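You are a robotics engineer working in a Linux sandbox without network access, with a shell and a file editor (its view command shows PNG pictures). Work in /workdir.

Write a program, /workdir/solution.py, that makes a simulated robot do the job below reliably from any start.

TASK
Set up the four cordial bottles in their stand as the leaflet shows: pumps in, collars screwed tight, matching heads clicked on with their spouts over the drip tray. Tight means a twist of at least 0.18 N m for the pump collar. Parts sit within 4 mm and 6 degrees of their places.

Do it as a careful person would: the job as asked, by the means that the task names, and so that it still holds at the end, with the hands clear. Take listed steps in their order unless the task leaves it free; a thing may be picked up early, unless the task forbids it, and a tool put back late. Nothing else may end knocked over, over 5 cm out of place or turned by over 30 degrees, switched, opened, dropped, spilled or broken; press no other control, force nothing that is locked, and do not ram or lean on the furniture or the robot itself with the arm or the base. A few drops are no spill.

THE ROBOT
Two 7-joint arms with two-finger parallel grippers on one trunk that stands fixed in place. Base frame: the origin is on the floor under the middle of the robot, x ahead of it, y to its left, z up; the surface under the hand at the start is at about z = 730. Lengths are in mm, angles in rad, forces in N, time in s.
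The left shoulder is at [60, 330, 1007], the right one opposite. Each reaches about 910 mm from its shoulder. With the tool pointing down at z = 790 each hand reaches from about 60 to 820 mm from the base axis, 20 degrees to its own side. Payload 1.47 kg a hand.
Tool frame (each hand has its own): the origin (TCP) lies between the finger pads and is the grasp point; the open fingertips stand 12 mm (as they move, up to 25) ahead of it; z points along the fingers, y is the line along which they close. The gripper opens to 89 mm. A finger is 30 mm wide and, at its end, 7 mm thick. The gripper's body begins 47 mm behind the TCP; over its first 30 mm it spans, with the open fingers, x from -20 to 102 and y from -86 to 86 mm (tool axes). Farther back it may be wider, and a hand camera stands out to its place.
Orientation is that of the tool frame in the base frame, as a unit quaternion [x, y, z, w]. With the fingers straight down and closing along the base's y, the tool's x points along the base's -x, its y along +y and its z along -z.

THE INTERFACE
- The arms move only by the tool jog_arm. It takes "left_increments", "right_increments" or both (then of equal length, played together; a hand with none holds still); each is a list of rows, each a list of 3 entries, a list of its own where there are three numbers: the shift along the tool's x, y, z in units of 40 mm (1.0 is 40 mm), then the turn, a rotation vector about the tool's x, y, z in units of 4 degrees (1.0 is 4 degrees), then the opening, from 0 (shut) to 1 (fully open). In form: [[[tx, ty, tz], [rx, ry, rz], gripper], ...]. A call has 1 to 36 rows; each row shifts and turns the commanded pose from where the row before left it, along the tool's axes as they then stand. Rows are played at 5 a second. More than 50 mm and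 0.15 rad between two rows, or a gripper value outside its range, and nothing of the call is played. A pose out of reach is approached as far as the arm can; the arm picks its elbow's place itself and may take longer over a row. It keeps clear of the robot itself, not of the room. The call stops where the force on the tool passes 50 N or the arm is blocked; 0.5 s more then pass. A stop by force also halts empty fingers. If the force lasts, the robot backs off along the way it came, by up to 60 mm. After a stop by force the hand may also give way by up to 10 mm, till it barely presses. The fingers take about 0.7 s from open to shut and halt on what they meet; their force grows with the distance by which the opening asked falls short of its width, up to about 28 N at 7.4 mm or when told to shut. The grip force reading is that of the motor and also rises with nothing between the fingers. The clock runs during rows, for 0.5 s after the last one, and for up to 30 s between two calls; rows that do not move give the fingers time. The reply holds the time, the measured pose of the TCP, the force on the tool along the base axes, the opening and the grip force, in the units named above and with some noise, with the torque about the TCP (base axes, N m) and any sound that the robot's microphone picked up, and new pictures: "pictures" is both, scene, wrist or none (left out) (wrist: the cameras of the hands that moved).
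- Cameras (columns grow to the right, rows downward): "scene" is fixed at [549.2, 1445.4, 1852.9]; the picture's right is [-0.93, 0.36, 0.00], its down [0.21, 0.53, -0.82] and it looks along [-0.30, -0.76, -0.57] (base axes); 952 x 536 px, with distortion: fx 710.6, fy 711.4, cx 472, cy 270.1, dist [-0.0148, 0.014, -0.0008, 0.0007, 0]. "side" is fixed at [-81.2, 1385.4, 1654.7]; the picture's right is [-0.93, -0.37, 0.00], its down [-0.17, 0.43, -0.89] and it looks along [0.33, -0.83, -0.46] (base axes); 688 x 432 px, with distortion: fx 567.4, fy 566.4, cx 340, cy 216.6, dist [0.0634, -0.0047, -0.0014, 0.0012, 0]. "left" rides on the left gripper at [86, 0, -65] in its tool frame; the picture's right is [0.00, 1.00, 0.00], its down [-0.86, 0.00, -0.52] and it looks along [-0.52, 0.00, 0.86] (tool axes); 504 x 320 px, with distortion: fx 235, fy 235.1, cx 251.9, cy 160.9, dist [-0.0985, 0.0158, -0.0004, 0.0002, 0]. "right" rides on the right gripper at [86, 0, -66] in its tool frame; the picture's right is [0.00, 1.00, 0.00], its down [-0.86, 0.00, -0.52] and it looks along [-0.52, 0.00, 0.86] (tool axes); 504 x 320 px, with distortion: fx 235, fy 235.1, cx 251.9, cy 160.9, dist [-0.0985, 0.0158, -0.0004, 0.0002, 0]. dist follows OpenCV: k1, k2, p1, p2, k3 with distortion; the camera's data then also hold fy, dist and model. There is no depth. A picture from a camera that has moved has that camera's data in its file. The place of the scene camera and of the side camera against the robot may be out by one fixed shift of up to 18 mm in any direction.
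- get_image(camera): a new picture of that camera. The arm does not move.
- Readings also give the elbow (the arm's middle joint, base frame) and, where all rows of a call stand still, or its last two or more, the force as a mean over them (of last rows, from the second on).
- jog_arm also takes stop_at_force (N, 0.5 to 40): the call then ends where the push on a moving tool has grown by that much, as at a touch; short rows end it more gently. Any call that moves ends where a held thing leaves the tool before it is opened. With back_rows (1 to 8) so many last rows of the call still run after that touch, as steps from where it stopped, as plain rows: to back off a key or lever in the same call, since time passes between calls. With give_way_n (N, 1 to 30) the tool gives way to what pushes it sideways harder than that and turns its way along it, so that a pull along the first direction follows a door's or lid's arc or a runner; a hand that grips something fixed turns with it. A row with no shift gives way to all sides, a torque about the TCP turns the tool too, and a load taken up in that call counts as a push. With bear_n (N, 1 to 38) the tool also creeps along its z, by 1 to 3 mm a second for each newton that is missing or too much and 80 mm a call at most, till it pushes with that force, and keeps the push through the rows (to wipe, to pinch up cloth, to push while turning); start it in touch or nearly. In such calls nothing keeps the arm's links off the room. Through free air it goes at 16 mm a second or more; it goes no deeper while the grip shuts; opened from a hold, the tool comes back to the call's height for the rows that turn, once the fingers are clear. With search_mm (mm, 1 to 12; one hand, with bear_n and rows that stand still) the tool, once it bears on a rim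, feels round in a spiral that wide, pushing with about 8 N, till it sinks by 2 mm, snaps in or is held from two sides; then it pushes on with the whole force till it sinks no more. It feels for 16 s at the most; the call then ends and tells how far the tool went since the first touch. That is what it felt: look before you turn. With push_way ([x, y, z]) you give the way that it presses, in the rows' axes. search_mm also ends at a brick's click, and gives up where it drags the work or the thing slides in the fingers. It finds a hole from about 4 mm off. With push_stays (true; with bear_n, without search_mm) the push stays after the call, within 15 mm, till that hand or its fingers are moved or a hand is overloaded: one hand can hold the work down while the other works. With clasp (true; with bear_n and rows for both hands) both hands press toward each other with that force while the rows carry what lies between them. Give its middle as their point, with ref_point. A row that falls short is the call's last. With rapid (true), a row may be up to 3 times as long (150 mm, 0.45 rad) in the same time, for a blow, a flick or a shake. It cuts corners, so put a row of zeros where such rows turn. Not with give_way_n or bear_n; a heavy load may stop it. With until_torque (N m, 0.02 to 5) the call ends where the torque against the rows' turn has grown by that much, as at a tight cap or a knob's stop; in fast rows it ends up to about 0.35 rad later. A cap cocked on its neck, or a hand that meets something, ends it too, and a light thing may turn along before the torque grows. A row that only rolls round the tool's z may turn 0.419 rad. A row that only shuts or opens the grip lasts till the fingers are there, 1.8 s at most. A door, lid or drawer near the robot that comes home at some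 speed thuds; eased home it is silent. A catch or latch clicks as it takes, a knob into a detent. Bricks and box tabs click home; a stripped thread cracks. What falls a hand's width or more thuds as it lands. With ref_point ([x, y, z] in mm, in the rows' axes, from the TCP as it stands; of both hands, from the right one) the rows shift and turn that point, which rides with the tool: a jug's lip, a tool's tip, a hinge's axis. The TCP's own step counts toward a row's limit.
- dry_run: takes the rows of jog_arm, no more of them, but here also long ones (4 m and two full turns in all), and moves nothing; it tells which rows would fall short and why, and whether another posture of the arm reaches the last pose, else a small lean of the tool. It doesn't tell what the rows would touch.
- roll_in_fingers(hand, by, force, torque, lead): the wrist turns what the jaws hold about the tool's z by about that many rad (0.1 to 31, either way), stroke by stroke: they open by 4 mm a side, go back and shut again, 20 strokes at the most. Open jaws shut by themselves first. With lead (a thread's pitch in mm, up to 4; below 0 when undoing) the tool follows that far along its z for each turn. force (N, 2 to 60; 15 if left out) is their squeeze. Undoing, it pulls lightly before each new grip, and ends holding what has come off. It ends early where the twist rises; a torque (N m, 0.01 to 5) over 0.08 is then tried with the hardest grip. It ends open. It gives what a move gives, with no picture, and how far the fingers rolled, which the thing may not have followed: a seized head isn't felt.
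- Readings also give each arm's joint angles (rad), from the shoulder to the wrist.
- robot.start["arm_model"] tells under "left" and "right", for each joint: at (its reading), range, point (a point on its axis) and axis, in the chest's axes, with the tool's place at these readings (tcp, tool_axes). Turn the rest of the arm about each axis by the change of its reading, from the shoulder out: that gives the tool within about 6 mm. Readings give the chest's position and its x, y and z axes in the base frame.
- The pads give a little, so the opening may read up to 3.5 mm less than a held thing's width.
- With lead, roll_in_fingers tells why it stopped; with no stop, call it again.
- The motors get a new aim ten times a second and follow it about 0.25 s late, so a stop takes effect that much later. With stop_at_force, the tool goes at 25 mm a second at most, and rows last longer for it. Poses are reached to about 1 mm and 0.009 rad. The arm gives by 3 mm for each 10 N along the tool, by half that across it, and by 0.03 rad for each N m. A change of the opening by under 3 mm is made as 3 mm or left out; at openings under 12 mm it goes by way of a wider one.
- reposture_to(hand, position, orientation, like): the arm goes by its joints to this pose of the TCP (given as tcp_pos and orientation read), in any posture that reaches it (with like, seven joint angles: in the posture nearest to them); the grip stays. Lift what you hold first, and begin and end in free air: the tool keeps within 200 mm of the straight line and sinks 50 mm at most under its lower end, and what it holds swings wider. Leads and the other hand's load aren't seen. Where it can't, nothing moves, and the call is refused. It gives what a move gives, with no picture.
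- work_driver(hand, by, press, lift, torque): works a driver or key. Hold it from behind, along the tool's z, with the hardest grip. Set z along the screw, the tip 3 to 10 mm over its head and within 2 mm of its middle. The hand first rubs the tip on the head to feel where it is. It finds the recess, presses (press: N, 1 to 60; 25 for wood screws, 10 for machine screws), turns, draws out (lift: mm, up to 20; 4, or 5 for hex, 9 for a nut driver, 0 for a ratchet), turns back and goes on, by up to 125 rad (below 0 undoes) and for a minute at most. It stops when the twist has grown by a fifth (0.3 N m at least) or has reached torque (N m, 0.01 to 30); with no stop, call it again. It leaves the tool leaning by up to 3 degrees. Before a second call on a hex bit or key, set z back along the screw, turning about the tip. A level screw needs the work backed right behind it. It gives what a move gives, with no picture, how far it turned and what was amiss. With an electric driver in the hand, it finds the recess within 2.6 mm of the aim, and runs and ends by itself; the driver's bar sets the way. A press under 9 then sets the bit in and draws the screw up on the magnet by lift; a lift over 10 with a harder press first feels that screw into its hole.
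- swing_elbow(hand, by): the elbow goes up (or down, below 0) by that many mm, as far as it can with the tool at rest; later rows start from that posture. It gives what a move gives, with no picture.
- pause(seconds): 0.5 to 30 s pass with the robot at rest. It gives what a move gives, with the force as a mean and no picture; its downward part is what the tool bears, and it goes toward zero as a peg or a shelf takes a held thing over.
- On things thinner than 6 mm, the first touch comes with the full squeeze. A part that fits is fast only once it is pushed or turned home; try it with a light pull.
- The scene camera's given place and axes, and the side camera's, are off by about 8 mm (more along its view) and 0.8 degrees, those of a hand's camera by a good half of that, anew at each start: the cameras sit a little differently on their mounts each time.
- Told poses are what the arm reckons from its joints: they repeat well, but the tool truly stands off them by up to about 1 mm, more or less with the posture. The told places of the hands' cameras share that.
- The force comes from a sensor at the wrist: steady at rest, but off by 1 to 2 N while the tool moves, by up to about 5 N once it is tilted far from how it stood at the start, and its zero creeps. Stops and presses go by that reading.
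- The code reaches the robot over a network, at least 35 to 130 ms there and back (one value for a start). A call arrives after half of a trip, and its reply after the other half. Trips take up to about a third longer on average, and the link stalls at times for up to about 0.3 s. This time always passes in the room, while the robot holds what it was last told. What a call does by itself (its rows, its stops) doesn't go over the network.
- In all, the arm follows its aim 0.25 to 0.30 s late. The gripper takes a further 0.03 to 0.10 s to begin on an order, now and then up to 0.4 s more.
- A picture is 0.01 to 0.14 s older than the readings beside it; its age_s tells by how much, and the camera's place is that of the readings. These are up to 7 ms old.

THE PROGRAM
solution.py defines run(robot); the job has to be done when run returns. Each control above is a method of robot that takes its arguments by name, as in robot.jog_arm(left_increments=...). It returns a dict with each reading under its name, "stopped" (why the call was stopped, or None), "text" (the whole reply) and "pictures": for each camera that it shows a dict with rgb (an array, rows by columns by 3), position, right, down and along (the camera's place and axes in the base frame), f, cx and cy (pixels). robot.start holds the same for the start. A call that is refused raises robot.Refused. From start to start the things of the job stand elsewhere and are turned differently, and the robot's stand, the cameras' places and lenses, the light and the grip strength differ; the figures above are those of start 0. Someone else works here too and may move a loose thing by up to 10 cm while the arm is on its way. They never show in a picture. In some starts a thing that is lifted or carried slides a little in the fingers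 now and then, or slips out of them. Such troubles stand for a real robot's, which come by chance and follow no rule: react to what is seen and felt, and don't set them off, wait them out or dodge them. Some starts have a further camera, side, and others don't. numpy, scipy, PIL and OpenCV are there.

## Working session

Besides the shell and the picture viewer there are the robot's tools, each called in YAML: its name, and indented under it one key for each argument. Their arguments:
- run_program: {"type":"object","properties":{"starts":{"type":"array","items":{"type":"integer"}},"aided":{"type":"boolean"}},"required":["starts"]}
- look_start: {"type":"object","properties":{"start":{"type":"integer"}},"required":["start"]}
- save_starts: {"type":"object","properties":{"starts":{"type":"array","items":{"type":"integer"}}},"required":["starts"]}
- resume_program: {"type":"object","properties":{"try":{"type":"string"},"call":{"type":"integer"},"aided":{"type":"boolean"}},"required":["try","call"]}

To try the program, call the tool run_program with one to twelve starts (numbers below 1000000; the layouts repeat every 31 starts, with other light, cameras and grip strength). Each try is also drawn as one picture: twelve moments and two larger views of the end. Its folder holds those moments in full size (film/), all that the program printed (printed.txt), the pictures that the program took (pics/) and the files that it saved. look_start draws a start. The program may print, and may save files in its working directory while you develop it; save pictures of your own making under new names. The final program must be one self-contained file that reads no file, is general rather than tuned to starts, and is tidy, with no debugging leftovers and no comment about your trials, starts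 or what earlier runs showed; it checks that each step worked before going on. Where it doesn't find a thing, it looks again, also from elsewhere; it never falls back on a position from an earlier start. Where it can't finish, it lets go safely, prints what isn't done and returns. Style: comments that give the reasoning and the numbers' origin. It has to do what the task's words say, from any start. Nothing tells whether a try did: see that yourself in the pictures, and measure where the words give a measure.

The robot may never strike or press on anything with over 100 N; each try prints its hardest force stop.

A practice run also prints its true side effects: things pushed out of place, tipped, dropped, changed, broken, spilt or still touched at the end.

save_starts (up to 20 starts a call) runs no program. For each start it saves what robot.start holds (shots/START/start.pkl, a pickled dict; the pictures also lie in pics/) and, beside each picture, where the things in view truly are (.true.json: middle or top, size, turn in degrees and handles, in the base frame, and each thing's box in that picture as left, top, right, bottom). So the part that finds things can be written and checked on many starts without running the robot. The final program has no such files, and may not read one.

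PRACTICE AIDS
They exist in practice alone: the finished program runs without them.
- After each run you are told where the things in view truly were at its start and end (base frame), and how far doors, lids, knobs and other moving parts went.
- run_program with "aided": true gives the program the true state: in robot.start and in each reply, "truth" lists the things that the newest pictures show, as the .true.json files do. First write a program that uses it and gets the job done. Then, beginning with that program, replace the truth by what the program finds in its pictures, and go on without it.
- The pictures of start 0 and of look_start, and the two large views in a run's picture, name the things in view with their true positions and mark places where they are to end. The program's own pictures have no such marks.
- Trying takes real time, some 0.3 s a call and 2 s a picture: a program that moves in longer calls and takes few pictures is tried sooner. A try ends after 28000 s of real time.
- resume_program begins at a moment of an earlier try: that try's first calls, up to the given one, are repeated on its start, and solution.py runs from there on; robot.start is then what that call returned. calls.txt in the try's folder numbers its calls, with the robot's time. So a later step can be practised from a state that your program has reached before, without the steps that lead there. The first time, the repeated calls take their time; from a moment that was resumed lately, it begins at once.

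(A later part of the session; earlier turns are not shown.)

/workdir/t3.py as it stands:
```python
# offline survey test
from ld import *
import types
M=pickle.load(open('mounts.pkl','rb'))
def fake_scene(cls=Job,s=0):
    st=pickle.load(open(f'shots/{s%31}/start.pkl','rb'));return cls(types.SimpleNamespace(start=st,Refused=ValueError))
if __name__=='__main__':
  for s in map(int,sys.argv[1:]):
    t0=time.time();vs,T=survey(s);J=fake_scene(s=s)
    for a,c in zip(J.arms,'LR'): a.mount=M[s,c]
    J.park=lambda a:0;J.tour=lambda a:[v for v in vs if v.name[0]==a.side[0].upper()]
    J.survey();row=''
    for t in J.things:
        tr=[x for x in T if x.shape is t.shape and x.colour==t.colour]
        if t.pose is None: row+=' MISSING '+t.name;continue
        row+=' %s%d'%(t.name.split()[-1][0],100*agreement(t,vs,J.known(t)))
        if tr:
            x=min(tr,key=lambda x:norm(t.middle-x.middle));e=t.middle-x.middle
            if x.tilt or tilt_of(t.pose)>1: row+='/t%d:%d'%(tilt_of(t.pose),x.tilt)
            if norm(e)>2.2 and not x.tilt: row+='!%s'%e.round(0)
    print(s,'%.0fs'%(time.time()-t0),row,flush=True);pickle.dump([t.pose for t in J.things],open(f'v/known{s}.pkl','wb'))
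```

```bash
cd /workdir && cat src/p5_job.py; cat src/dev.py; cat build.py
```

```text
# ---------------------------------------------------------------- the job

HEIGHT = {BOTTLE: 0, PUMP: 20, COLLAR: 128, HEAD: 171.5}    # of each foot, over the bottle's
ENTERED = {BOTTLE: 20, PUMP: 20, COLLAR: 6, HEAD: 8}        # caught on a rim, a part stands higher than that
TURNS, PITCH, THREAD = 4 * np.pi, 3, 6      # a collar's travel: two turns of 3 mm
TIGHT = 0.25        # N m: the 0.18 asked for, with a margin of twice the sensor's noise
SQUARE = 4          # degrees: the 6 allowed, less what the pictures may be off by
ROUNDS = 25         # how often the job is taken up again before it is given up


class Job(Hands):
    def __init__(self, robot):
        super().__init__(robot)
        self.pockets = {}                                   # colour: x along the stand
        self.order = []                                     # the colours, as they are taken in each step
        self.home = {}                                      # where the stand and the rack stood at first
        self.stacks = {colour: [] for colour in COLOURS}    # the parts fitted so far
        self.turned = collections.Counter()                 # rad, for each colour's collar
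        self.tight, self.clicked = set(), set()             # colours

    def read_labels(self, views):
        """Each pocket has its cordial's colour on a label above the tray. Where the labels
        show too poorly to say otherwise, the leaflet's order holds."""
        votes = 0.1 * np.eye(4)
        for view, (number, x) in itertools.product(views, enumerate(POCKET_X)):
            points = apply(self.stand.pose, np.array(
                [(x + along, -12, z) for along in range(-24, 25, 6) for z in range(32, 49, 4)]))
            if apply(inv(self.stand.pose), view.eye[None])[0, 1] < -100:
                pixels = view.project(points)[None]
                seen = sample(view.clear, pixels) * ~self.hidden(view.eye, points, self.known(self.stand))
                votes[number] += [np.mean(seen * sample(view.mask(colour), pixels)) for colour in COLOURS]
        log("labels", votes.round(2).tolist())  #DEV
        order = max(itertools.permutations(range(4)), key=lambda order: votes[range(4), order].sum())
        self.pockets = {COLOURS[colour]: x for colour, x in zip(order, POCKET_X)}

    def seat(self, shape, colour):
        """Where a part belongs: on the axis of the two below it, and square with the stand."""
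        pose = self.stand.pose @ shift(self.pockets[colour], POCKET_Y, POCKET_FLOOR)
        below = [part for part in self.stacks[colour] if HEIGHT[part.shape] < HEIGHT[shape]][-2:]
        if below:
            pose[:3, 3] = np.mean([part.pose[:3, 3] - HEIGHT[part.shape] * UP for part in below], 0)
        return raised(pose, HEIGHT[shape] + THREAD * (shape is COLLAR and colour not in self.tight))

    def next_parts(self, colour):
        """The parts that could go into this pocket next."""
        parts = ([self.bottles[colour]], self.pumps, self.collars, [self.heads[colour]], [])
        return [part for part in parts[len(self.stacks[colour])] if part.base is not self.stand]

    def sight(self, colour, views):
        """Correct the poses of the stand and of what is in this pocket from close views. The
        parts start from the middles of their pockets each time, so that no errors add up."""
        for pocket, stack in self.stacks.items():
            for part in stack:
                part.pose = shift(*(self.seat(BOTTLE, pocket) - part.pose)[:2, 3]) @ part.pose
        self.review(self.stand, views)
        for part in self.stacks[colour][-2:]:
            self.refit(part, views)

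    def adopt(self, part, colour, views, close=True):
        """Count a part as fitted if the views show it in its seat."""
        seat, top, others = self.seat(part.shape, colour), (0, 0, part.shape.high[2], 1), self.known(part)
        guesses = [fitted(part.at(pose), views, shift(*(pose @ top)[:3]), (2, 2, 0.3, 0.01, 0.01, 0.05), others)
                   for pose in (seat, part.pose, *spun(part.at(seat), views)) if pose is not None]
        seen = max(guesses, key=lambda guess: matched(guess, views, others) + 0.04 * (guess is guesses[0]))
        dev_fit("confirm", part.at(seat), seen, agreement(seen, views, others), views, others)  #DEV
        if agreement(seen, views, others) < (THERE if close else SEEN) or norm((seen.pose - seat) @ top) > 6:
            return False
        part.pose = shift(*(seen.pose @ top)[:2], seat[2, 3]) @ turn("z", yaw_of(seen.pose))
        part.base = self.stand
        self.stacks[colour].append(part)
        return True

    def check_places(self, things, views):
        """Also look into the stand: a part may have fallen out of its seat, or into it."""
        super().check_places(things, views)
        for colour in self.pockets:
            for part in self.stacks[colour][-1:]:
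                fast = colour in {COLLAR: self.tight, HEAD: self.clicked}.get(part.shape, ())
                if not self.refit(part, views) and not fast:
                    part.pose = part.base = None
                    self.stacks[colour].pop()
            for part in self.next_parts(colour):
                near = part.pose is None or norm((part.pose - self.seat(part.shape, colour))[:3, 3]) < 25
                if near and not self.holder(part) and self.adopt(part, colour, views, close=False):
                    break

    def draw_stand_near(self):
        """Screwing needs an upright hand, which reaches 685 from its shoulder at the collars' height.
        A stand too far off is drawn nearer, by less than the 50 mm and 30 degrees allowed."""
        shoulders = np.array([arm.pivots[0, :2] for arm in self.arms])
        pockets = np.array([(x, POCKET_Y, 0) for x in POCKET_X])

        def beyond(pose):
            return norm(apply(pose, pockets)[:, None, :2] - shoulders).min(1).max() - 685

        if beyond(self.stand.pose) > 0:
            around = self.known(self.stand, *self.riders(self.stand))
            options = [(10 * max(beyond(pose) + 8, 0) + far + abs(spin), pose)
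                       for far in (20, 30, 40) for spin in range(-20, 21, 10) for way in ring(far, 0)
                       for pose in [self.home[self.stand] @ shift(*way) @ turn("z", spin)]
                       if self.gaps(apply(pose, STAND.skin)[None], around)[0] > 8]
            if options:
                self.slide(self.stand, min(options, key=lambda option: option[0])[1])

    def draw_rack_near(self, wanted):
        """A hand has to lean over the rack to get at a part behind it, which it can't far off.
        The rack's mat is then drawn 38 mm nearer. It is 280 wide and ends 260 before the rack,
        near the table's edge, so parts on the table there are moved first."""
        home = self.home[self.rack] @ turn("z", 180 * (self.home[self.rack][0, 1] < 0))
        goal = shift(*(raised(home, -38, home[:3, 1]) - self.rack.pose)[:2, 3]) @ self.rack.pose
        if norm((goal - self.rack.pose)[:2, 3]) < 10 or (abs(inv(home) @ wanted.pose)[:2, 3] > (200, 80)).any():
            raise Mishap(f"no hand can get at the {wanted.name}")
        for part in self.known(self.stand, self.rack, self.leaflet):
            local = apply(inv(home) @ part.pose, part.shape.skin)
            if part.lowest < MAT - 3 and ((abs(local[:, 0]) < 145) & (local[:, 1] < -230) & (local[:, 2] < 6)).any():
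                spots = list(self.spots)
                self.pick(part, None)
                self.spots = spots
                self.set_down(self.holder(part), None)
        self.spots = [spot for spot in self.spots if abs(apply(inv(home), spot[None])[0, 0]) > 170]
        self.slide(self.rack, goal)
        if self.rack.pose is None or norm((goal - self.rack.pose)[:2, 3]) > 10:
            raise Mishap("the rack could not be drawn nearer")

    def install(self, part, colour):
        """Fetch a part, set it into its seat, and see that it stays there."""
        stance = self.fetch(part, self.seat(part.shape, colour))
        arm, stack, depth = stance.arm, self.stacks[colour], DEPTH[part.shape]
        spin = inv(self.seat(part.shape, colour)) @ stance.tool @ arm.hold
        self.clicked.discard(colour)
        self.turned[colour] = 0

        def tool(height):
            return raised(self.seat(part.shape, colour) @ spin @ inv(arm.hold), height)

        def entered():
            return arm.pose[2, 3] < tool(ENTERED[part.shape])[2, 3]

        self.park(self.other_arm(arm))
        mouth = self.seat(part.shape, colour)[:3, 3] + (depth - 20 * (len(stack) > 1)) * UP
        for attempt in range(3):
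            # The part hides its seat at the last, so the first look is from the side.
            views = [self.look_at(arm, mouth, stance.tool, [self.stand] + stack, attempt > 0)]
            self.sight(colour, views)
            self.travel(arm, tool(depth + 25))
            for _ in range(3):
                arm.jog(tool(depth + 14))
                views.append(self.view(arm))
                self.sight(colour, views)
                if norm((arm.pose - tool(depth + 14))[:3, 3]) < 3:
                    break
            arm.jog(tool(depth + 4), stop_at_force=TOUCH)
            weight = arm.read("force")
            arm.jog(tool(-6), stop_at_force=TOUCH)
            log("  down: left %.1f" % (arm.pose - tool(0))[2, 3], "lateral", (arm.pose - tool(0))[:2, 3].round(1))  #DEV
            if part.shape is HEAD:
                if self.click(arm, tool(0), weight, entered()):
                    self.clicked.add(colour)
                    break
                self.view(arm)      # the head may have slid up in the fingers
            elif not entered():
                arm.jog(tool(-6), stop_at_force=TOUCH)      # it may only have rubbed
                if attempt and not entered():
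                    arm.jog(arm.pose, bear_n=8, search_mm=5, push_way=(-arm.pose[2, :3]).tolist())
            if entered():
                break
            arm.jog(raised(arm.pose, (tool(depth + 25) - arm.pose)[2, 3]))
        else:
            self.set_down(arm, self.seat(part.shape, colour))       # for a fresh hold
            raise Mishap(f"the {part.name} does not go into its seat")
        self.ease_off(arm, weight)
        self.let_go(arm)
        if not self.adopt(part, colour, [self.view(arm)]):
            raise Mishap(f"the {part.name} did not stay in its seat")

    def click(self, arm, seated, weight, on_stem):
        """Press a head down its stem till it snaps, which takes up to some 35 N; the first
        4 mm go with under half of that. The arm bends aside by 0.1 mm for each N, so each
        step also steers it back over the stem."""
        first = arm.pose[2, 3]
        for _ in range(40):
            reply = arm.jog(shift(*0.6 * (seated - arm.pose)[:2, 3], -1.5) @ arm.pose)
            snapped = "snap" in reply["text"] or "click" in reply["text"]
            push, height = norm(arm.read("force") - weight), arm.pose[2, 3]
            on_stem |= height < first - 1.5
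            if snapped or reply["stopped"] or push > (43 if on_stem else 19) or height < seated[2, 3] - 5:
                break
        self.ease_off(arm, weight)
        return snapped

    @staticmethod
    def ease_off(arm, weight):
        """Take the push off before letting go, or the hand would spring down."""
        pressed = arm.pose
        for _ in range(5):
            push = (arm.read("force") - weight)[2]
            if push < 4:
                break
            arm.jog(shift(*(pressed - arm.pose)[:2, 3], min(push / 2.5, 5)) @ arm.pose)

    def stand_over(self, colour, grasps):
        """Bring an open hand 14 mm short of its hold on the top part in a pocket, looking
        twice on the way. Gives the arm and the tool's pose for that hold."""
        part = self.stacks[colour][-1]
        stances = [self.stance(arm, grasp, part, part.pose, 38) for arm in self.arms for grasp in grasps]
        stance = cheapest(s._replace(cost=s.cost + s.grasp.cost + norm((s.tool - s.arm.pose)[:3, 3]) / 50)
                          for s in stances if s.arm)
        if not stance.arm:
            raise Mishap(f"no hand can stand over the {colour} bottle")
        arm, on_part, views = stance.arm, inv(part.pose) @ stance.tool, []
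        self.park(self.other_arm(arm))
        arm.grasp = stance.grasp
        arm.grip(stance.grasp.width + GAPE)
        self.travel(arm, raised(stance.tool, 38))
        for height in (26, 14):
            views.append(self.view(arm))
            self.sight(colour, views)
            if arm.jog(raised(part.pose @ on_part, height), stop_at_force=TOUCH)["stopped"]:
                raise Mishap(f"the fingers met something over the {colour} bottle")
        return arm, part.pose @ on_part

    def tighten(self, colour):
        """The collar runs free for two turns and then comes tight within 0.1 rad. At 0.35 N m or
        so the whole stand would turn, so the last of the way is gone slowly and with a push
        that holds the stand down. A collar that binds early is cocked, and is turned back."""
        collar = self.stacks[colour][2]
        arm, tool = self.stand_over(colour, grasps(COLLAR)[:1])
        sunk = THREAD * min(self.turned[colour] / TURNS, 1)
        if arm.jog(raised(tool, -sunk), stop_at_force=TOUCH)["stopped"]:
            raise Mishap("the fingers met something on their way to a collar")

        def twist(by, pace, torque):
            start = arm.pose
            stopped = arm.jog(start @ from_step([0, 0, PITCH * by / (2 * np.pi), 0, 0, by]), pace,
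                              until_torque=torque)["stopped"]
            self.turned[colour] += to_step(inv(start) @ arm.pose)[5]
            return "torque" in (stopped or "")

        if (free := TURNS - 0.8 - self.turned[colour]) > 1:
            self.turned[colour] += arm.call("roll_in_fingers", hand=arm.side, by=free, force=20,
                                            torque=0.07, lead=PITCH)["fingers rolled"]
        for _ in range(8):
            joints = arm.read("joint angles")
            joints[6] = 0       # the wrist turns back to its middle
            arm.jog(arm.pose @ turn("z", yaw_of(inv(arm.pose) @ arm.forward(joints[None])[0][0])))
            arm.grip(0)
            if twist(1.4, 0.04, 0.08):
                if self.turned[colour] < TURNS - 3:
                    arm.call("roll_in_fingers", hand=arm.side, by=-1 - self.turned.pop(colour), force=28, lead=-PITCH)
                    break
                weight = arm.read("force")
                arm.jog(raised(arm.pose, -3))
                if twist(0.25, 0.01, TIGHT):
                    collar.pose = raised(collar.pose, -THREAD)
                    self.tight.add(colour)
                self.ease_off(arm, weight)
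                break
            arm.grip(arm.grasp.width + GAPE)
        self.let_go(arm)
        if colour not in self.tight:
            raise Mishap(f"the {colour} bottle's collar did not come tight")
        self.sight(colour, [self.view(arm)])

    def press_home(self, colour):
        """For a head that slides in the grip before it clicks: press it with the shut fingertips."""
        arm, tool = self.stand_over(colour, grasps(HEAD)[:2])
        seated = shift(*self.seat(HEAD, colour)[:3, 3] - tool[:3, 3]) @ raised(tool, HEAD.high[2] + tip_of(0))
        arm.jog(raised(seated, 18))
        arm.grip(0)
        weight = arm.read("force")
        arm.jog(seated, stop_at_force=TOUCH)
        # A head that stays down on its stem under the full push has clicked unheard.
        if self.click(arm, seated, weight, True) or arm.pose[2, 3] < seated[2, 3] + 4:
            self.clicked.add(colour)
        arm.jog(raised(seated, 40))
        if colour not in self.clicked:
            raise Mishap(f"the {colour} head does not click")

    def askew(self, colour):
        """By how many degrees a head's spout is off being square to the tray."""
        return wrap(yaw_of(self.heads[colour].pose) - yaw_of(self.stand.pose))

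    def aim_spout(self, colour):
        head = self.heads[colour]
        arm, tool = self.stand_over(colour, grasps(HEAD)[:12])
        if arm.jog(tool, stop_at_force=TOUCH)["stopped"]:
            raise Mishap(f"the fingers met something on their way to the {head.name}")
        arm.grip(0)
        arm.jog(head.pose @ turn("z", -self.askew(colour)) @ inv(head.pose) @ arm.pose, 0.04, until_torque=0.12)
        head.pose = head.pose @ turn("z", yaw_of(arm.pose @ inv(tool)))
        self.let_go(arm)
        self.sight(colour, [self.view(arm)])
        if abs(self.askew(colour)) > SQUARE:
            raise Mishap(f"the {head.name}'s spout does not stay square to the tray")

    def put(self, colour):
        """Fit the next part; of parts that are all alike, the one in hand or the easiest."""
        parts = self.next_parts(colour)
        loose = [part for part in parts if self.holder(part)] or [part for part in parts if part.pose is not None]
        if not loose:
            raise Mishap(f"no {parts[0].name} is to be seen")
        best, cost = loose[0], np.inf
        for arm in self.arms:
            if arm.load not in (None, best):
                self.set_down(arm, None, [arm.load.lay])
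        if not self.holder(best):
            for part in loose:
                plan = self.plan(part, part.pose, self.seat(part.shape, colour), limit=cost)
                if plan.arm:
                    best, cost = part, plan.cost
            if cost == np.inf:
                return self.draw_rack_near(best)
        return self.install(best, colour)

    def steps_left(self):
        """What is still to do, in the leaflet's order: the way to do it, the colour, and what is amiss."""
        for level, kind in enumerate(("bottle", "pump", "collar", "head")):
            for colour in self.order or COLOURS:
                fitted_in = len(self.stacks[colour]) > level
                if not fitted_in:
                    yield self.put, colour, f"the {kind} is not in place"
                if kind == "collar" and colour not in self.tight:
                    yield self.tighten, colour, "the collar is not tight"
                if kind == "head" and colour not in self.clicked:
                    yield self.press_home, colour, "the head is not clicked on"
                if kind == "head" and fitted_in and abs(self.askew(colour)) > SQUARE:
                    yield self.aim_spout, colour, "the spout is askew"

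    def look_round(self):
        for arm in self.arms:
            if not arm.load and arm.opening == 0 and arm.width > EMPTY:     # stopped with a hand on the work
                self.let_go(arm)
        views = self.survey()
        if self.stand.pose is None or self.rack.pose is None:
            raise Mishap("the stand or the pump rack is not to be seen")
        for thing in (self.stand, self.rack):       # further off than it is ever drawn, someone has moved it
            if thing not in self.home or norm((thing.pose - self.home[thing])[:2, 3]) > 48:
                self.home[thing] = thing.pose
        if not self.pockets:
            self.read_labels(views)
            # The pockets farthest from the small parts come first, while there is most choice.
            self.order = sorted(COLOURS, key=lambda c: -norm(self.seat(BOTTLE, c)[:3, 3] - self.arms[1].pivots[0]))
        if any(self.steps_left()) and not any(arm.load for arm in self.arms):
            self.draw_stand_near()

    def work(self):
        """Each round begins with a look at everything. The job is done when that shows
        nothing left to do; the hands are then high up and clear."""
        for _ in range(ROUNDS):
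            colour = None
            try:
                self.look_round()
                if not any(self.steps_left()):
                    return
                while any(self.steps_left()):
                    step, colour, _ = next(self.steps_left())
                    step(colour)
            except Mishap as mishap:
                print(f"Looking round again: {mishap}.")
                log("MISHAP", mishap)  #DEV
                if colour and not any(arm.load for arm in self.arms):   # the others may clear the way
                    self.order.remove(colour)
                    self.order.append(colour)

    def leave(self):
        """Set down what is still held, take the hands clear and tell what is not done."""
        for arm in self.arms:
            try:
                if arm.load:
                    self.set_down(arm, None, [arm.load.lay])
                self.park(arm)
            except Mishap as mishap:
                print(f"The {arm.side} hand stays where it is: {mishap}.")
        for _, colour, fault in self.steps_left():
            print(f"Not done at the {colour} bottle: {fault}.")


def run(robot):
    job = Job(robot)
    try:
        job.work()
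    finally:
        job.leave()


# ================= DEV ONLY
import pickle, time, traceback
ROUNDS = 6
_LOG = open("log.txt", "w"); _S = {"n": 0, "pic": 0, "t": 0.0, "truth": None, "job": None}
np.set_printoptions(suppress=True, linewidth=200, legacy="1.25")
def log(*a):
    print("[%d %.0fs]" % (_S["n"], _S["t"]), *a, file=_LOG, flush=True)
def ps(p):
    return "None" if p is None else "(%.1f %.1f %.1f y%.1f t%.1f)" % (*p[:3, 3], yaw_of(p), tilt_of(p))
def st(p):
    s = to_step(p); return "[%.1f %.1f %.1f | %.1f %.1f %.1f]" % (*s[:3], *np.degrees(s[3:]))
def terr(thing):
    names = {STAND: "bottle stand", BOTTLE: "cordial bottle", PUMP: "pump", COLLAR: "pump collar", HEAD: "pump head"}
    T = [t for t in _S["truth"] or [] if t["name"] == names.get(thing.shape)]
    if not T: return ""
    c = apply(thing.pose, np.array([(0, -22.5 * (thing.shape is HEAD), thing.shape.high[2] / 2)]))[0]
    t = min(T, key=lambda t: norm(c - t["centre"]))
    return "ERR %s tilt %d" % ((c - t["centre"]).round(1), t["tilt"]) if norm(c - t["centre"]) < 40 else "ERR far"
def overlay(v, t, others, size=300):
    pts = outline(t, v, others)[0]
    px = v.project(pts if len(pts) > 5 else apply(t.pose, t.shape.points)); lo, hi = px.min(0), px.max(0)
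    s = min(max(hi - lo) * 1.15 + 24, 600); c0 = (lo + hi) / 2 - s / 2; k = size / s
    im = cv2.warpAffine(np.clip(v.rgb[:, :, ::-1], 0, 1) ** 0.75, np.array([[k, 0, -k * c0[0]], [0, k, -k * c0[1]]]), (size, size), flags=cv2.INTER_CUBIC)
    im = np.uint8(np.clip(im, 0, 1) * 255)
    for q in (v.project(pts) - c0) * k:
        cv2.circle(im, tuple(np.int32(np.clip(q, -1e4, 1e4) * 16).tolist()), 8, (255, 0, 255), -1, cv2.LINE_AA, 4)
    return im
def dev_fit(tag, part, g, scores, views, others):
    _S["pic"] += 1
    log("  %s#%d %s" % (tag, _S["pic"], part.name), ps(g.pose), "d", (g.middle - part.middle).round(1), "agr", np.round(scores, 2), terr(g))
    cv2.imwrite("o%03d.jpg" % _S["pic"], overlay(views[-1], g, others))
def dev_hold(arm, view, part, best, others):
    _S["pic"] += 1
    log("  hold#%d %s" % (_S["pic"], part.name), "change", st(inv(part.pose @ arm.grasp.frame) @ best.pose @ arm.grasp.frame),
        "vs nominal", st(inv(arm.pose @ inv(arm.grasp.pose) @ arm.grasp.frame) @ best.pose @ arm.grasp.frame), "agr %.2f" % agreement(best, [view], others), terr(best))
    cv2.imwrite("o%03d.jpg" % _S["pic"], overlay(view, best, others))
_call = Arm.call
def _dcall(self, control, **k):
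    r = _call(self, control, **k); _S["n"] += 1; _S["t"] = r["time"]
    if r.get("truth"): _S["truth"] = r["truth"]
    if r.get("pictures"):
        P = dict(r["pictures"][self.side]); P["rgb"] = cv2.imencode(".png", np.asarray(P["rgb"], np.uint8))[1]; J = _S["job"]
        pickle.dump(dict(P=P, side=self.side, pose=self.pose, w=self.width, mount=self.mount, gain=self.gain, truth=r.get("truth"),
                         things=[t.pose for t in J.things], load=J.things.index(self.load) if self.load else None,
                         grasp=tuple(self.grasp) if self.grasp else None), open("s%04d.pkl" % _S["n"], "wb"))
    ex = [l for l in r["text"].split("\n") if not l.startswith(("left_", "right_", "chest", "time", "head pan", "truth", "left joints", "right joints"))]
    if "like" in k and abs(self.read("joint angles") - k["like"]).max() > 0.3: log("POSTURE", np.round(k["like"], 2), self.read("joint angles").round(2))
    opts = {a: b for a, b in k.items() if a in ("stop_at_force", "bear_n", "search_mm", "by")}
    print("[%d %.0fs]      ." % (_S["n"], _S["t"]), self.side[0], control[:4], opts or "", ps(self.pose @ DOWN), "w", self.width, "F", self.read("force"), "T", self.read("ft_torque"), " | ".join(ex)[:260], file=_LOG, flush=True)
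    return r
Arm.call = _dcall
def _wrap(cls, name, before=None, after=None):
    f = getattr(cls, name)
    def g(self, *a, **k):
        if before: log(name.upper(), before(self, *a, **k))
        r = f(self, *a, **k)
        if after: after(self, r, *a)
        return r
    setattr(cls, name, g)
def _stance(s):
    return "none" if not s.arm else "%s cost %.1f grasp %.1f foot %d tool %s way %s" % (s.arm.side, s.cost, s.grasp.cost, s.grasp.by_foot, ps(s.tool @ DOWN), s.way.round(2))
def _stock(self, views):
    for t in self.things:
        log("   stock", t.name, ps(t.pose), "" if t.pose is None else "agr %.2f %s" % (agreement(t, views, self.known(t)), terr(t)))
_wrap(Scene, "survey", None, _stock)
_wrap(Hands, "take", lambda s, p, stance, r: p.name + " " + _stance(stance))
_wrap(Hands, "fetch", None, lambda s, r, *a: log("PLACE", _stance(r)))
for _n in ("set_down", "hand_over", "slide"): _wrap(Hands, _n, lambda *a: "")
_wrap(Job, "install", lambda s, p, c: "%s -> %s cpu %.0f" % (p.name, c, time.process_time()))
_wrap(Job, "tighten", lambda s, c: c)
_init = Job.__init__
def _dinit(self, robot):
    _S["job"] = self; _init(self, robot)
Job.__init__ = _dinit
_run = run
def run(robot):
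    try:
        _run(robot)
    except Exception:
        log(traceback.format_exc()); print(traceback.format_exc()[-400:])
    log("END cpu %.0f" % time.process_time())
import sys,glob
dev='dev' in sys.argv
s=''.join(open(f).read() for f in sorted(glob.glob('/workdir/src/p[0-9]*.py')))
if dev: s+=open('/workdir/src/dev.py').read()+''.join(open(f).read() for f in sys.argv[2:])
else: s=''.join(l for l in s.splitlines(True) if not l.rstrip().endswith('#DEV'))
open('/workdir/solution.py','w').write(s);compile(s,'solution.py','exec');print(len(s.splitlines()),'lines')
```

```bash
cd /workdir && cat t33.py; cat t19.py; ls runs 2>/dev/null | tail -15; ls | head -100
```

```text
# where can a dropped part be taken up again?  t33.py run kind n out
from t19 import *
import re
run,kind,N=sys.argv[1],sys.argv[2],int(sys.argv[3])
L=[l for l in open('runs/%s/log.txt'%run) if re.search(r'refit#\d+ (\w+ )?%s '%kind,l)];n=int(re.match(r'\[(\d+)',L[0])[1])
J,vs=replay(run,n,n);colour=next(c for c in COLOURS if J.next_parts(c)[0].name.endswith(kind));part=J.next_parts(colour)[0];part.base=None
rng=np.random.default_rng(1);im=np.full((560,900,3),255,np.uint8)
px=lambda p:np.int32(np.c_[450-p[:,1],830-p[:,0]])
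def dr(t,c,th):
    for s in t.shape.solids: cv2.polylines(im,[cv2.convexHull(px(apply(t.pose,s.points)))],True,c,th)
for t in J.known(part): dr(t,(120,120,120),1)
R=collections.Counter();t0=time.time()
while sum(R.values())<N:
    k=rng.integers(len(RESTS[part.shape])) if kind!='pump' else 1
    p=(J.stand.pose@np.r_[rng.uniform(-260,260),rng.uniform(-150,150),0,1])[:2];t=part.at(turn('z',rng.uniform(0,360))@RESTS[part.shape][k][0]);t.pose=shift(*(p-t.middle[:2]),-3)@t.pose
    loc=apply(inv(J.stand.pose),t.middle[None])[0]
    if abs(loc[0])<135 and -62<loc[1]<-15: t.pose=raised(t.pose,TRAY)
    if J.gaps(apply(t.pose,t.shape.skin)[None],J.known(part))[0]<0.5 or p[0]<J.rack.pose[0,3]-280: continue
    s=J.plan(part,t.pose,J.seat(part.shape,colour));R[k,bool(s.arm)]+=1;dr(t,(0,160,0) if s.arm else (0,0,255),1)
    cv2.putText(im,str(k),tuple(px(t.middle[None])[0].tolist()),0,0.4,(0,0,0))
print(run,kind,sorted((int(k),ok,v) for (k,ok),v in R.items()),time.time()-t0);cv2.imwrite(sys.argv[4],im)
# replay a survey of a dev run: t19.py run first last
from ld import *
from t3 import fake_scene
def replay(run,a,b):
    ns=[n for n in shots(run) if a<=n<=b];vs=[shot(run,n) for n in ns]
    J=fake_scene(s=int(run.split('start')[1]))
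    for t,p in zip(J.things,vs[0].D['things']): t.pose=p
    J.pockets=dict(zip(COLOURS,POCKET_X))
    for t in sorted(J.known(J.stand,J.rack,J.leaflet),key=lambda t:HEIGHT[t.shape]):
        for c in COLOURS:
            if norm((t.pose-J.seat(t.shape,c))[:3,3])<10: t.base=J.stand;J.stacks[c].append(t)
        if t.shape is PUMP and not t.base and tilt_of(t.pose)<5: t.base=J.rack
    return J,vs
if __name__=='__main__':
    J,vs=replay(sys.argv[1],int(sys.argv[2]),int(sys.argv[3]))
    t0=time.time();print(J.appraise(J.stand,J.stand.pose,vs,False)[0])
    r=J.riders(J.stand)
    for s in search(J.stand,r,vs,J.known(J.stand,*r),1,0):
        sc,p=J.appraise(J.stand,s,vs,False);print(ps(s),'->',ps(p),'%.2f'%sc,time.time()-t0)
    J.take_stock(J.things,vs);print(time.time()-t0)
    for t in J.things: print(t.name,ps(t.pose),t.base and t.base.name)
021_start175
021_start178
022_start160
023_start189
023_start190
023_start193
023_start195
023_start196
023_start200
023_start203
023_start204
023_start207
023_start208
023_start212
023_start215
agr.py
att.py
base.py
build.py
c1.py
c2.py
c3.py
c4.py
c5.py
c6.py
cal.py
cal19.pkl
clk.py
col.pkl
dims.pkl
dv.py
e1.py
ed.py
fin.py
g1.py
kin.py
lay.py
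ld.py
m1.py
m2.py
mis.sh
mont.py
mounts.pkl
mounts_cl.pkl
mounts_true.pkl
o1
o2
ov.py
pics
pm.py
prof
runs
shots
solution.py
src
src_bak_016
src_bak_023
start0
summ.py
t1.py
t10.py
t11.py
t12.py
t13.py
t14.py
t15.py
t16.py
t17.py
t18.py
t19.py
t2.py
t20.py
t21.py
t22.py
t23.py
t24.py
t25.py
t26.py
t27.py
t28.py
t29.py
t3.py
t30.py
t31.py
t32.py
t33.py
t4.py
t5.py
t6.py
t7.py
t8.py
t9.py
top.py
v
x1.py
x2.py
x3.py
```

```bash
cd /workdir && sed -i 's/^rng=np.random.default_rng(1)/for a in J.arms: a.mount=vs[0].D["mount"]\nrng=np.random.default_rng(1)/' t33.py && (timeout 500 python3 t33.py 023_start196 head 150 v/h.png & timeout 500 python3 t33.py 023_start196 collar 150 v/c.png; wait) 2>&1 | tail; python3 -c "
import cv2,numpy as np
cv2.imwrite('v/a.png',np.vstack([cv2.imread('v/h.png'),cv2.imread('v/c.png')]))"
```

```text
023_start196 collar [(0, False, 12), (0, True, 33), (1, False, 7), (1, True, 40), (2, False, 7), (2, True, 51)] 215.76176643371582[ WARN:0@0.008] global loadsave.cpp:275 findDecoder imread_('v/h.png'): can't open/read file: check file path/integrity
Traceback (most recent call last):
  File "<string>", line 3, in <module>
    cv2.imwrite('v/a.png',np.vstack([cv2.imread('v/h.png'),cv2.imread('v/c.png')]))
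                          ~~~~~~~~~^^^^^^^^^^^^^^^^^^^^^^^^^^^^^^^^^^^^^^^^^^^^^^^
ValueError: all the input arrays must have same number of dimensions, but the array at index 0 has 2 dimension(s) and the array at index 1 has 3 dimension(s)
```

View /workdir/v/c.png

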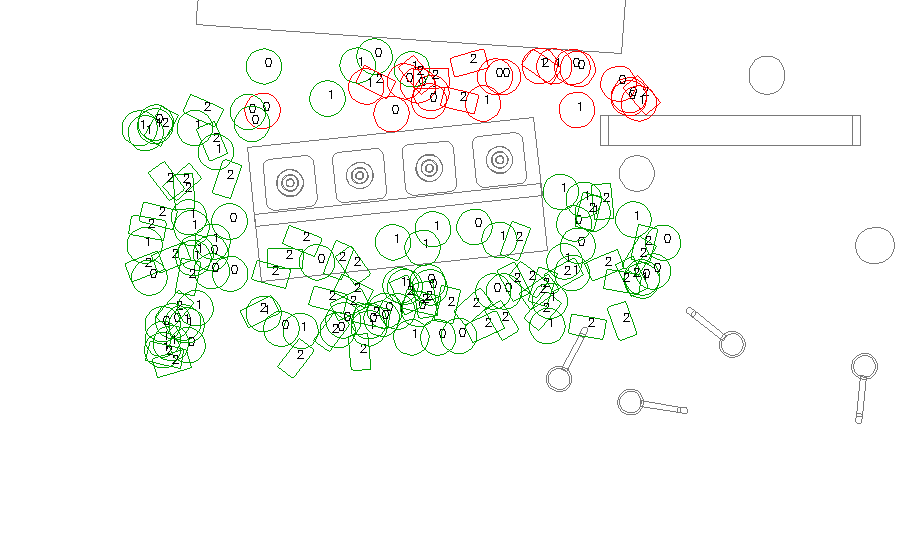

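```bash
cd /workdir && timeout 400 python3 t32.py 40 '023_*' 2>&1 | tail -8; python3 build.py dev; du -sh runs; df -h /workdir | tail -1
```

```text
bottle 43 swings,len,meanh,maxh,endh,cpu [  2.4 499.9 178.1 211.5 147.4   0.3] [  3.  661.5 197.6 255.2 197.4   0.5]
pump 40 swings,len,meanh,maxh,endh,cpu [  2.1 397.8 201.3 211.8 201.1   0.1] [  3.  556.  212.6 224.4 221.9   0.1]
collar 40 swings,len,meanh,maxh,endh,cpu [  2.1 487.7 189.3 219.4 210.7   0.3] [  3.  742.1 211.3 247.3 231.7   0.7]
head 40 swings,len,meanh,maxh,endh,cpu [  2.  463.1 195.5 232.3 219.4   0.3] [  3.  718.  255.  319.9 237.1   0.6]
1881 lines
5.5G	runs
/dev/vda        252G  7.1G   75G   9% /
```

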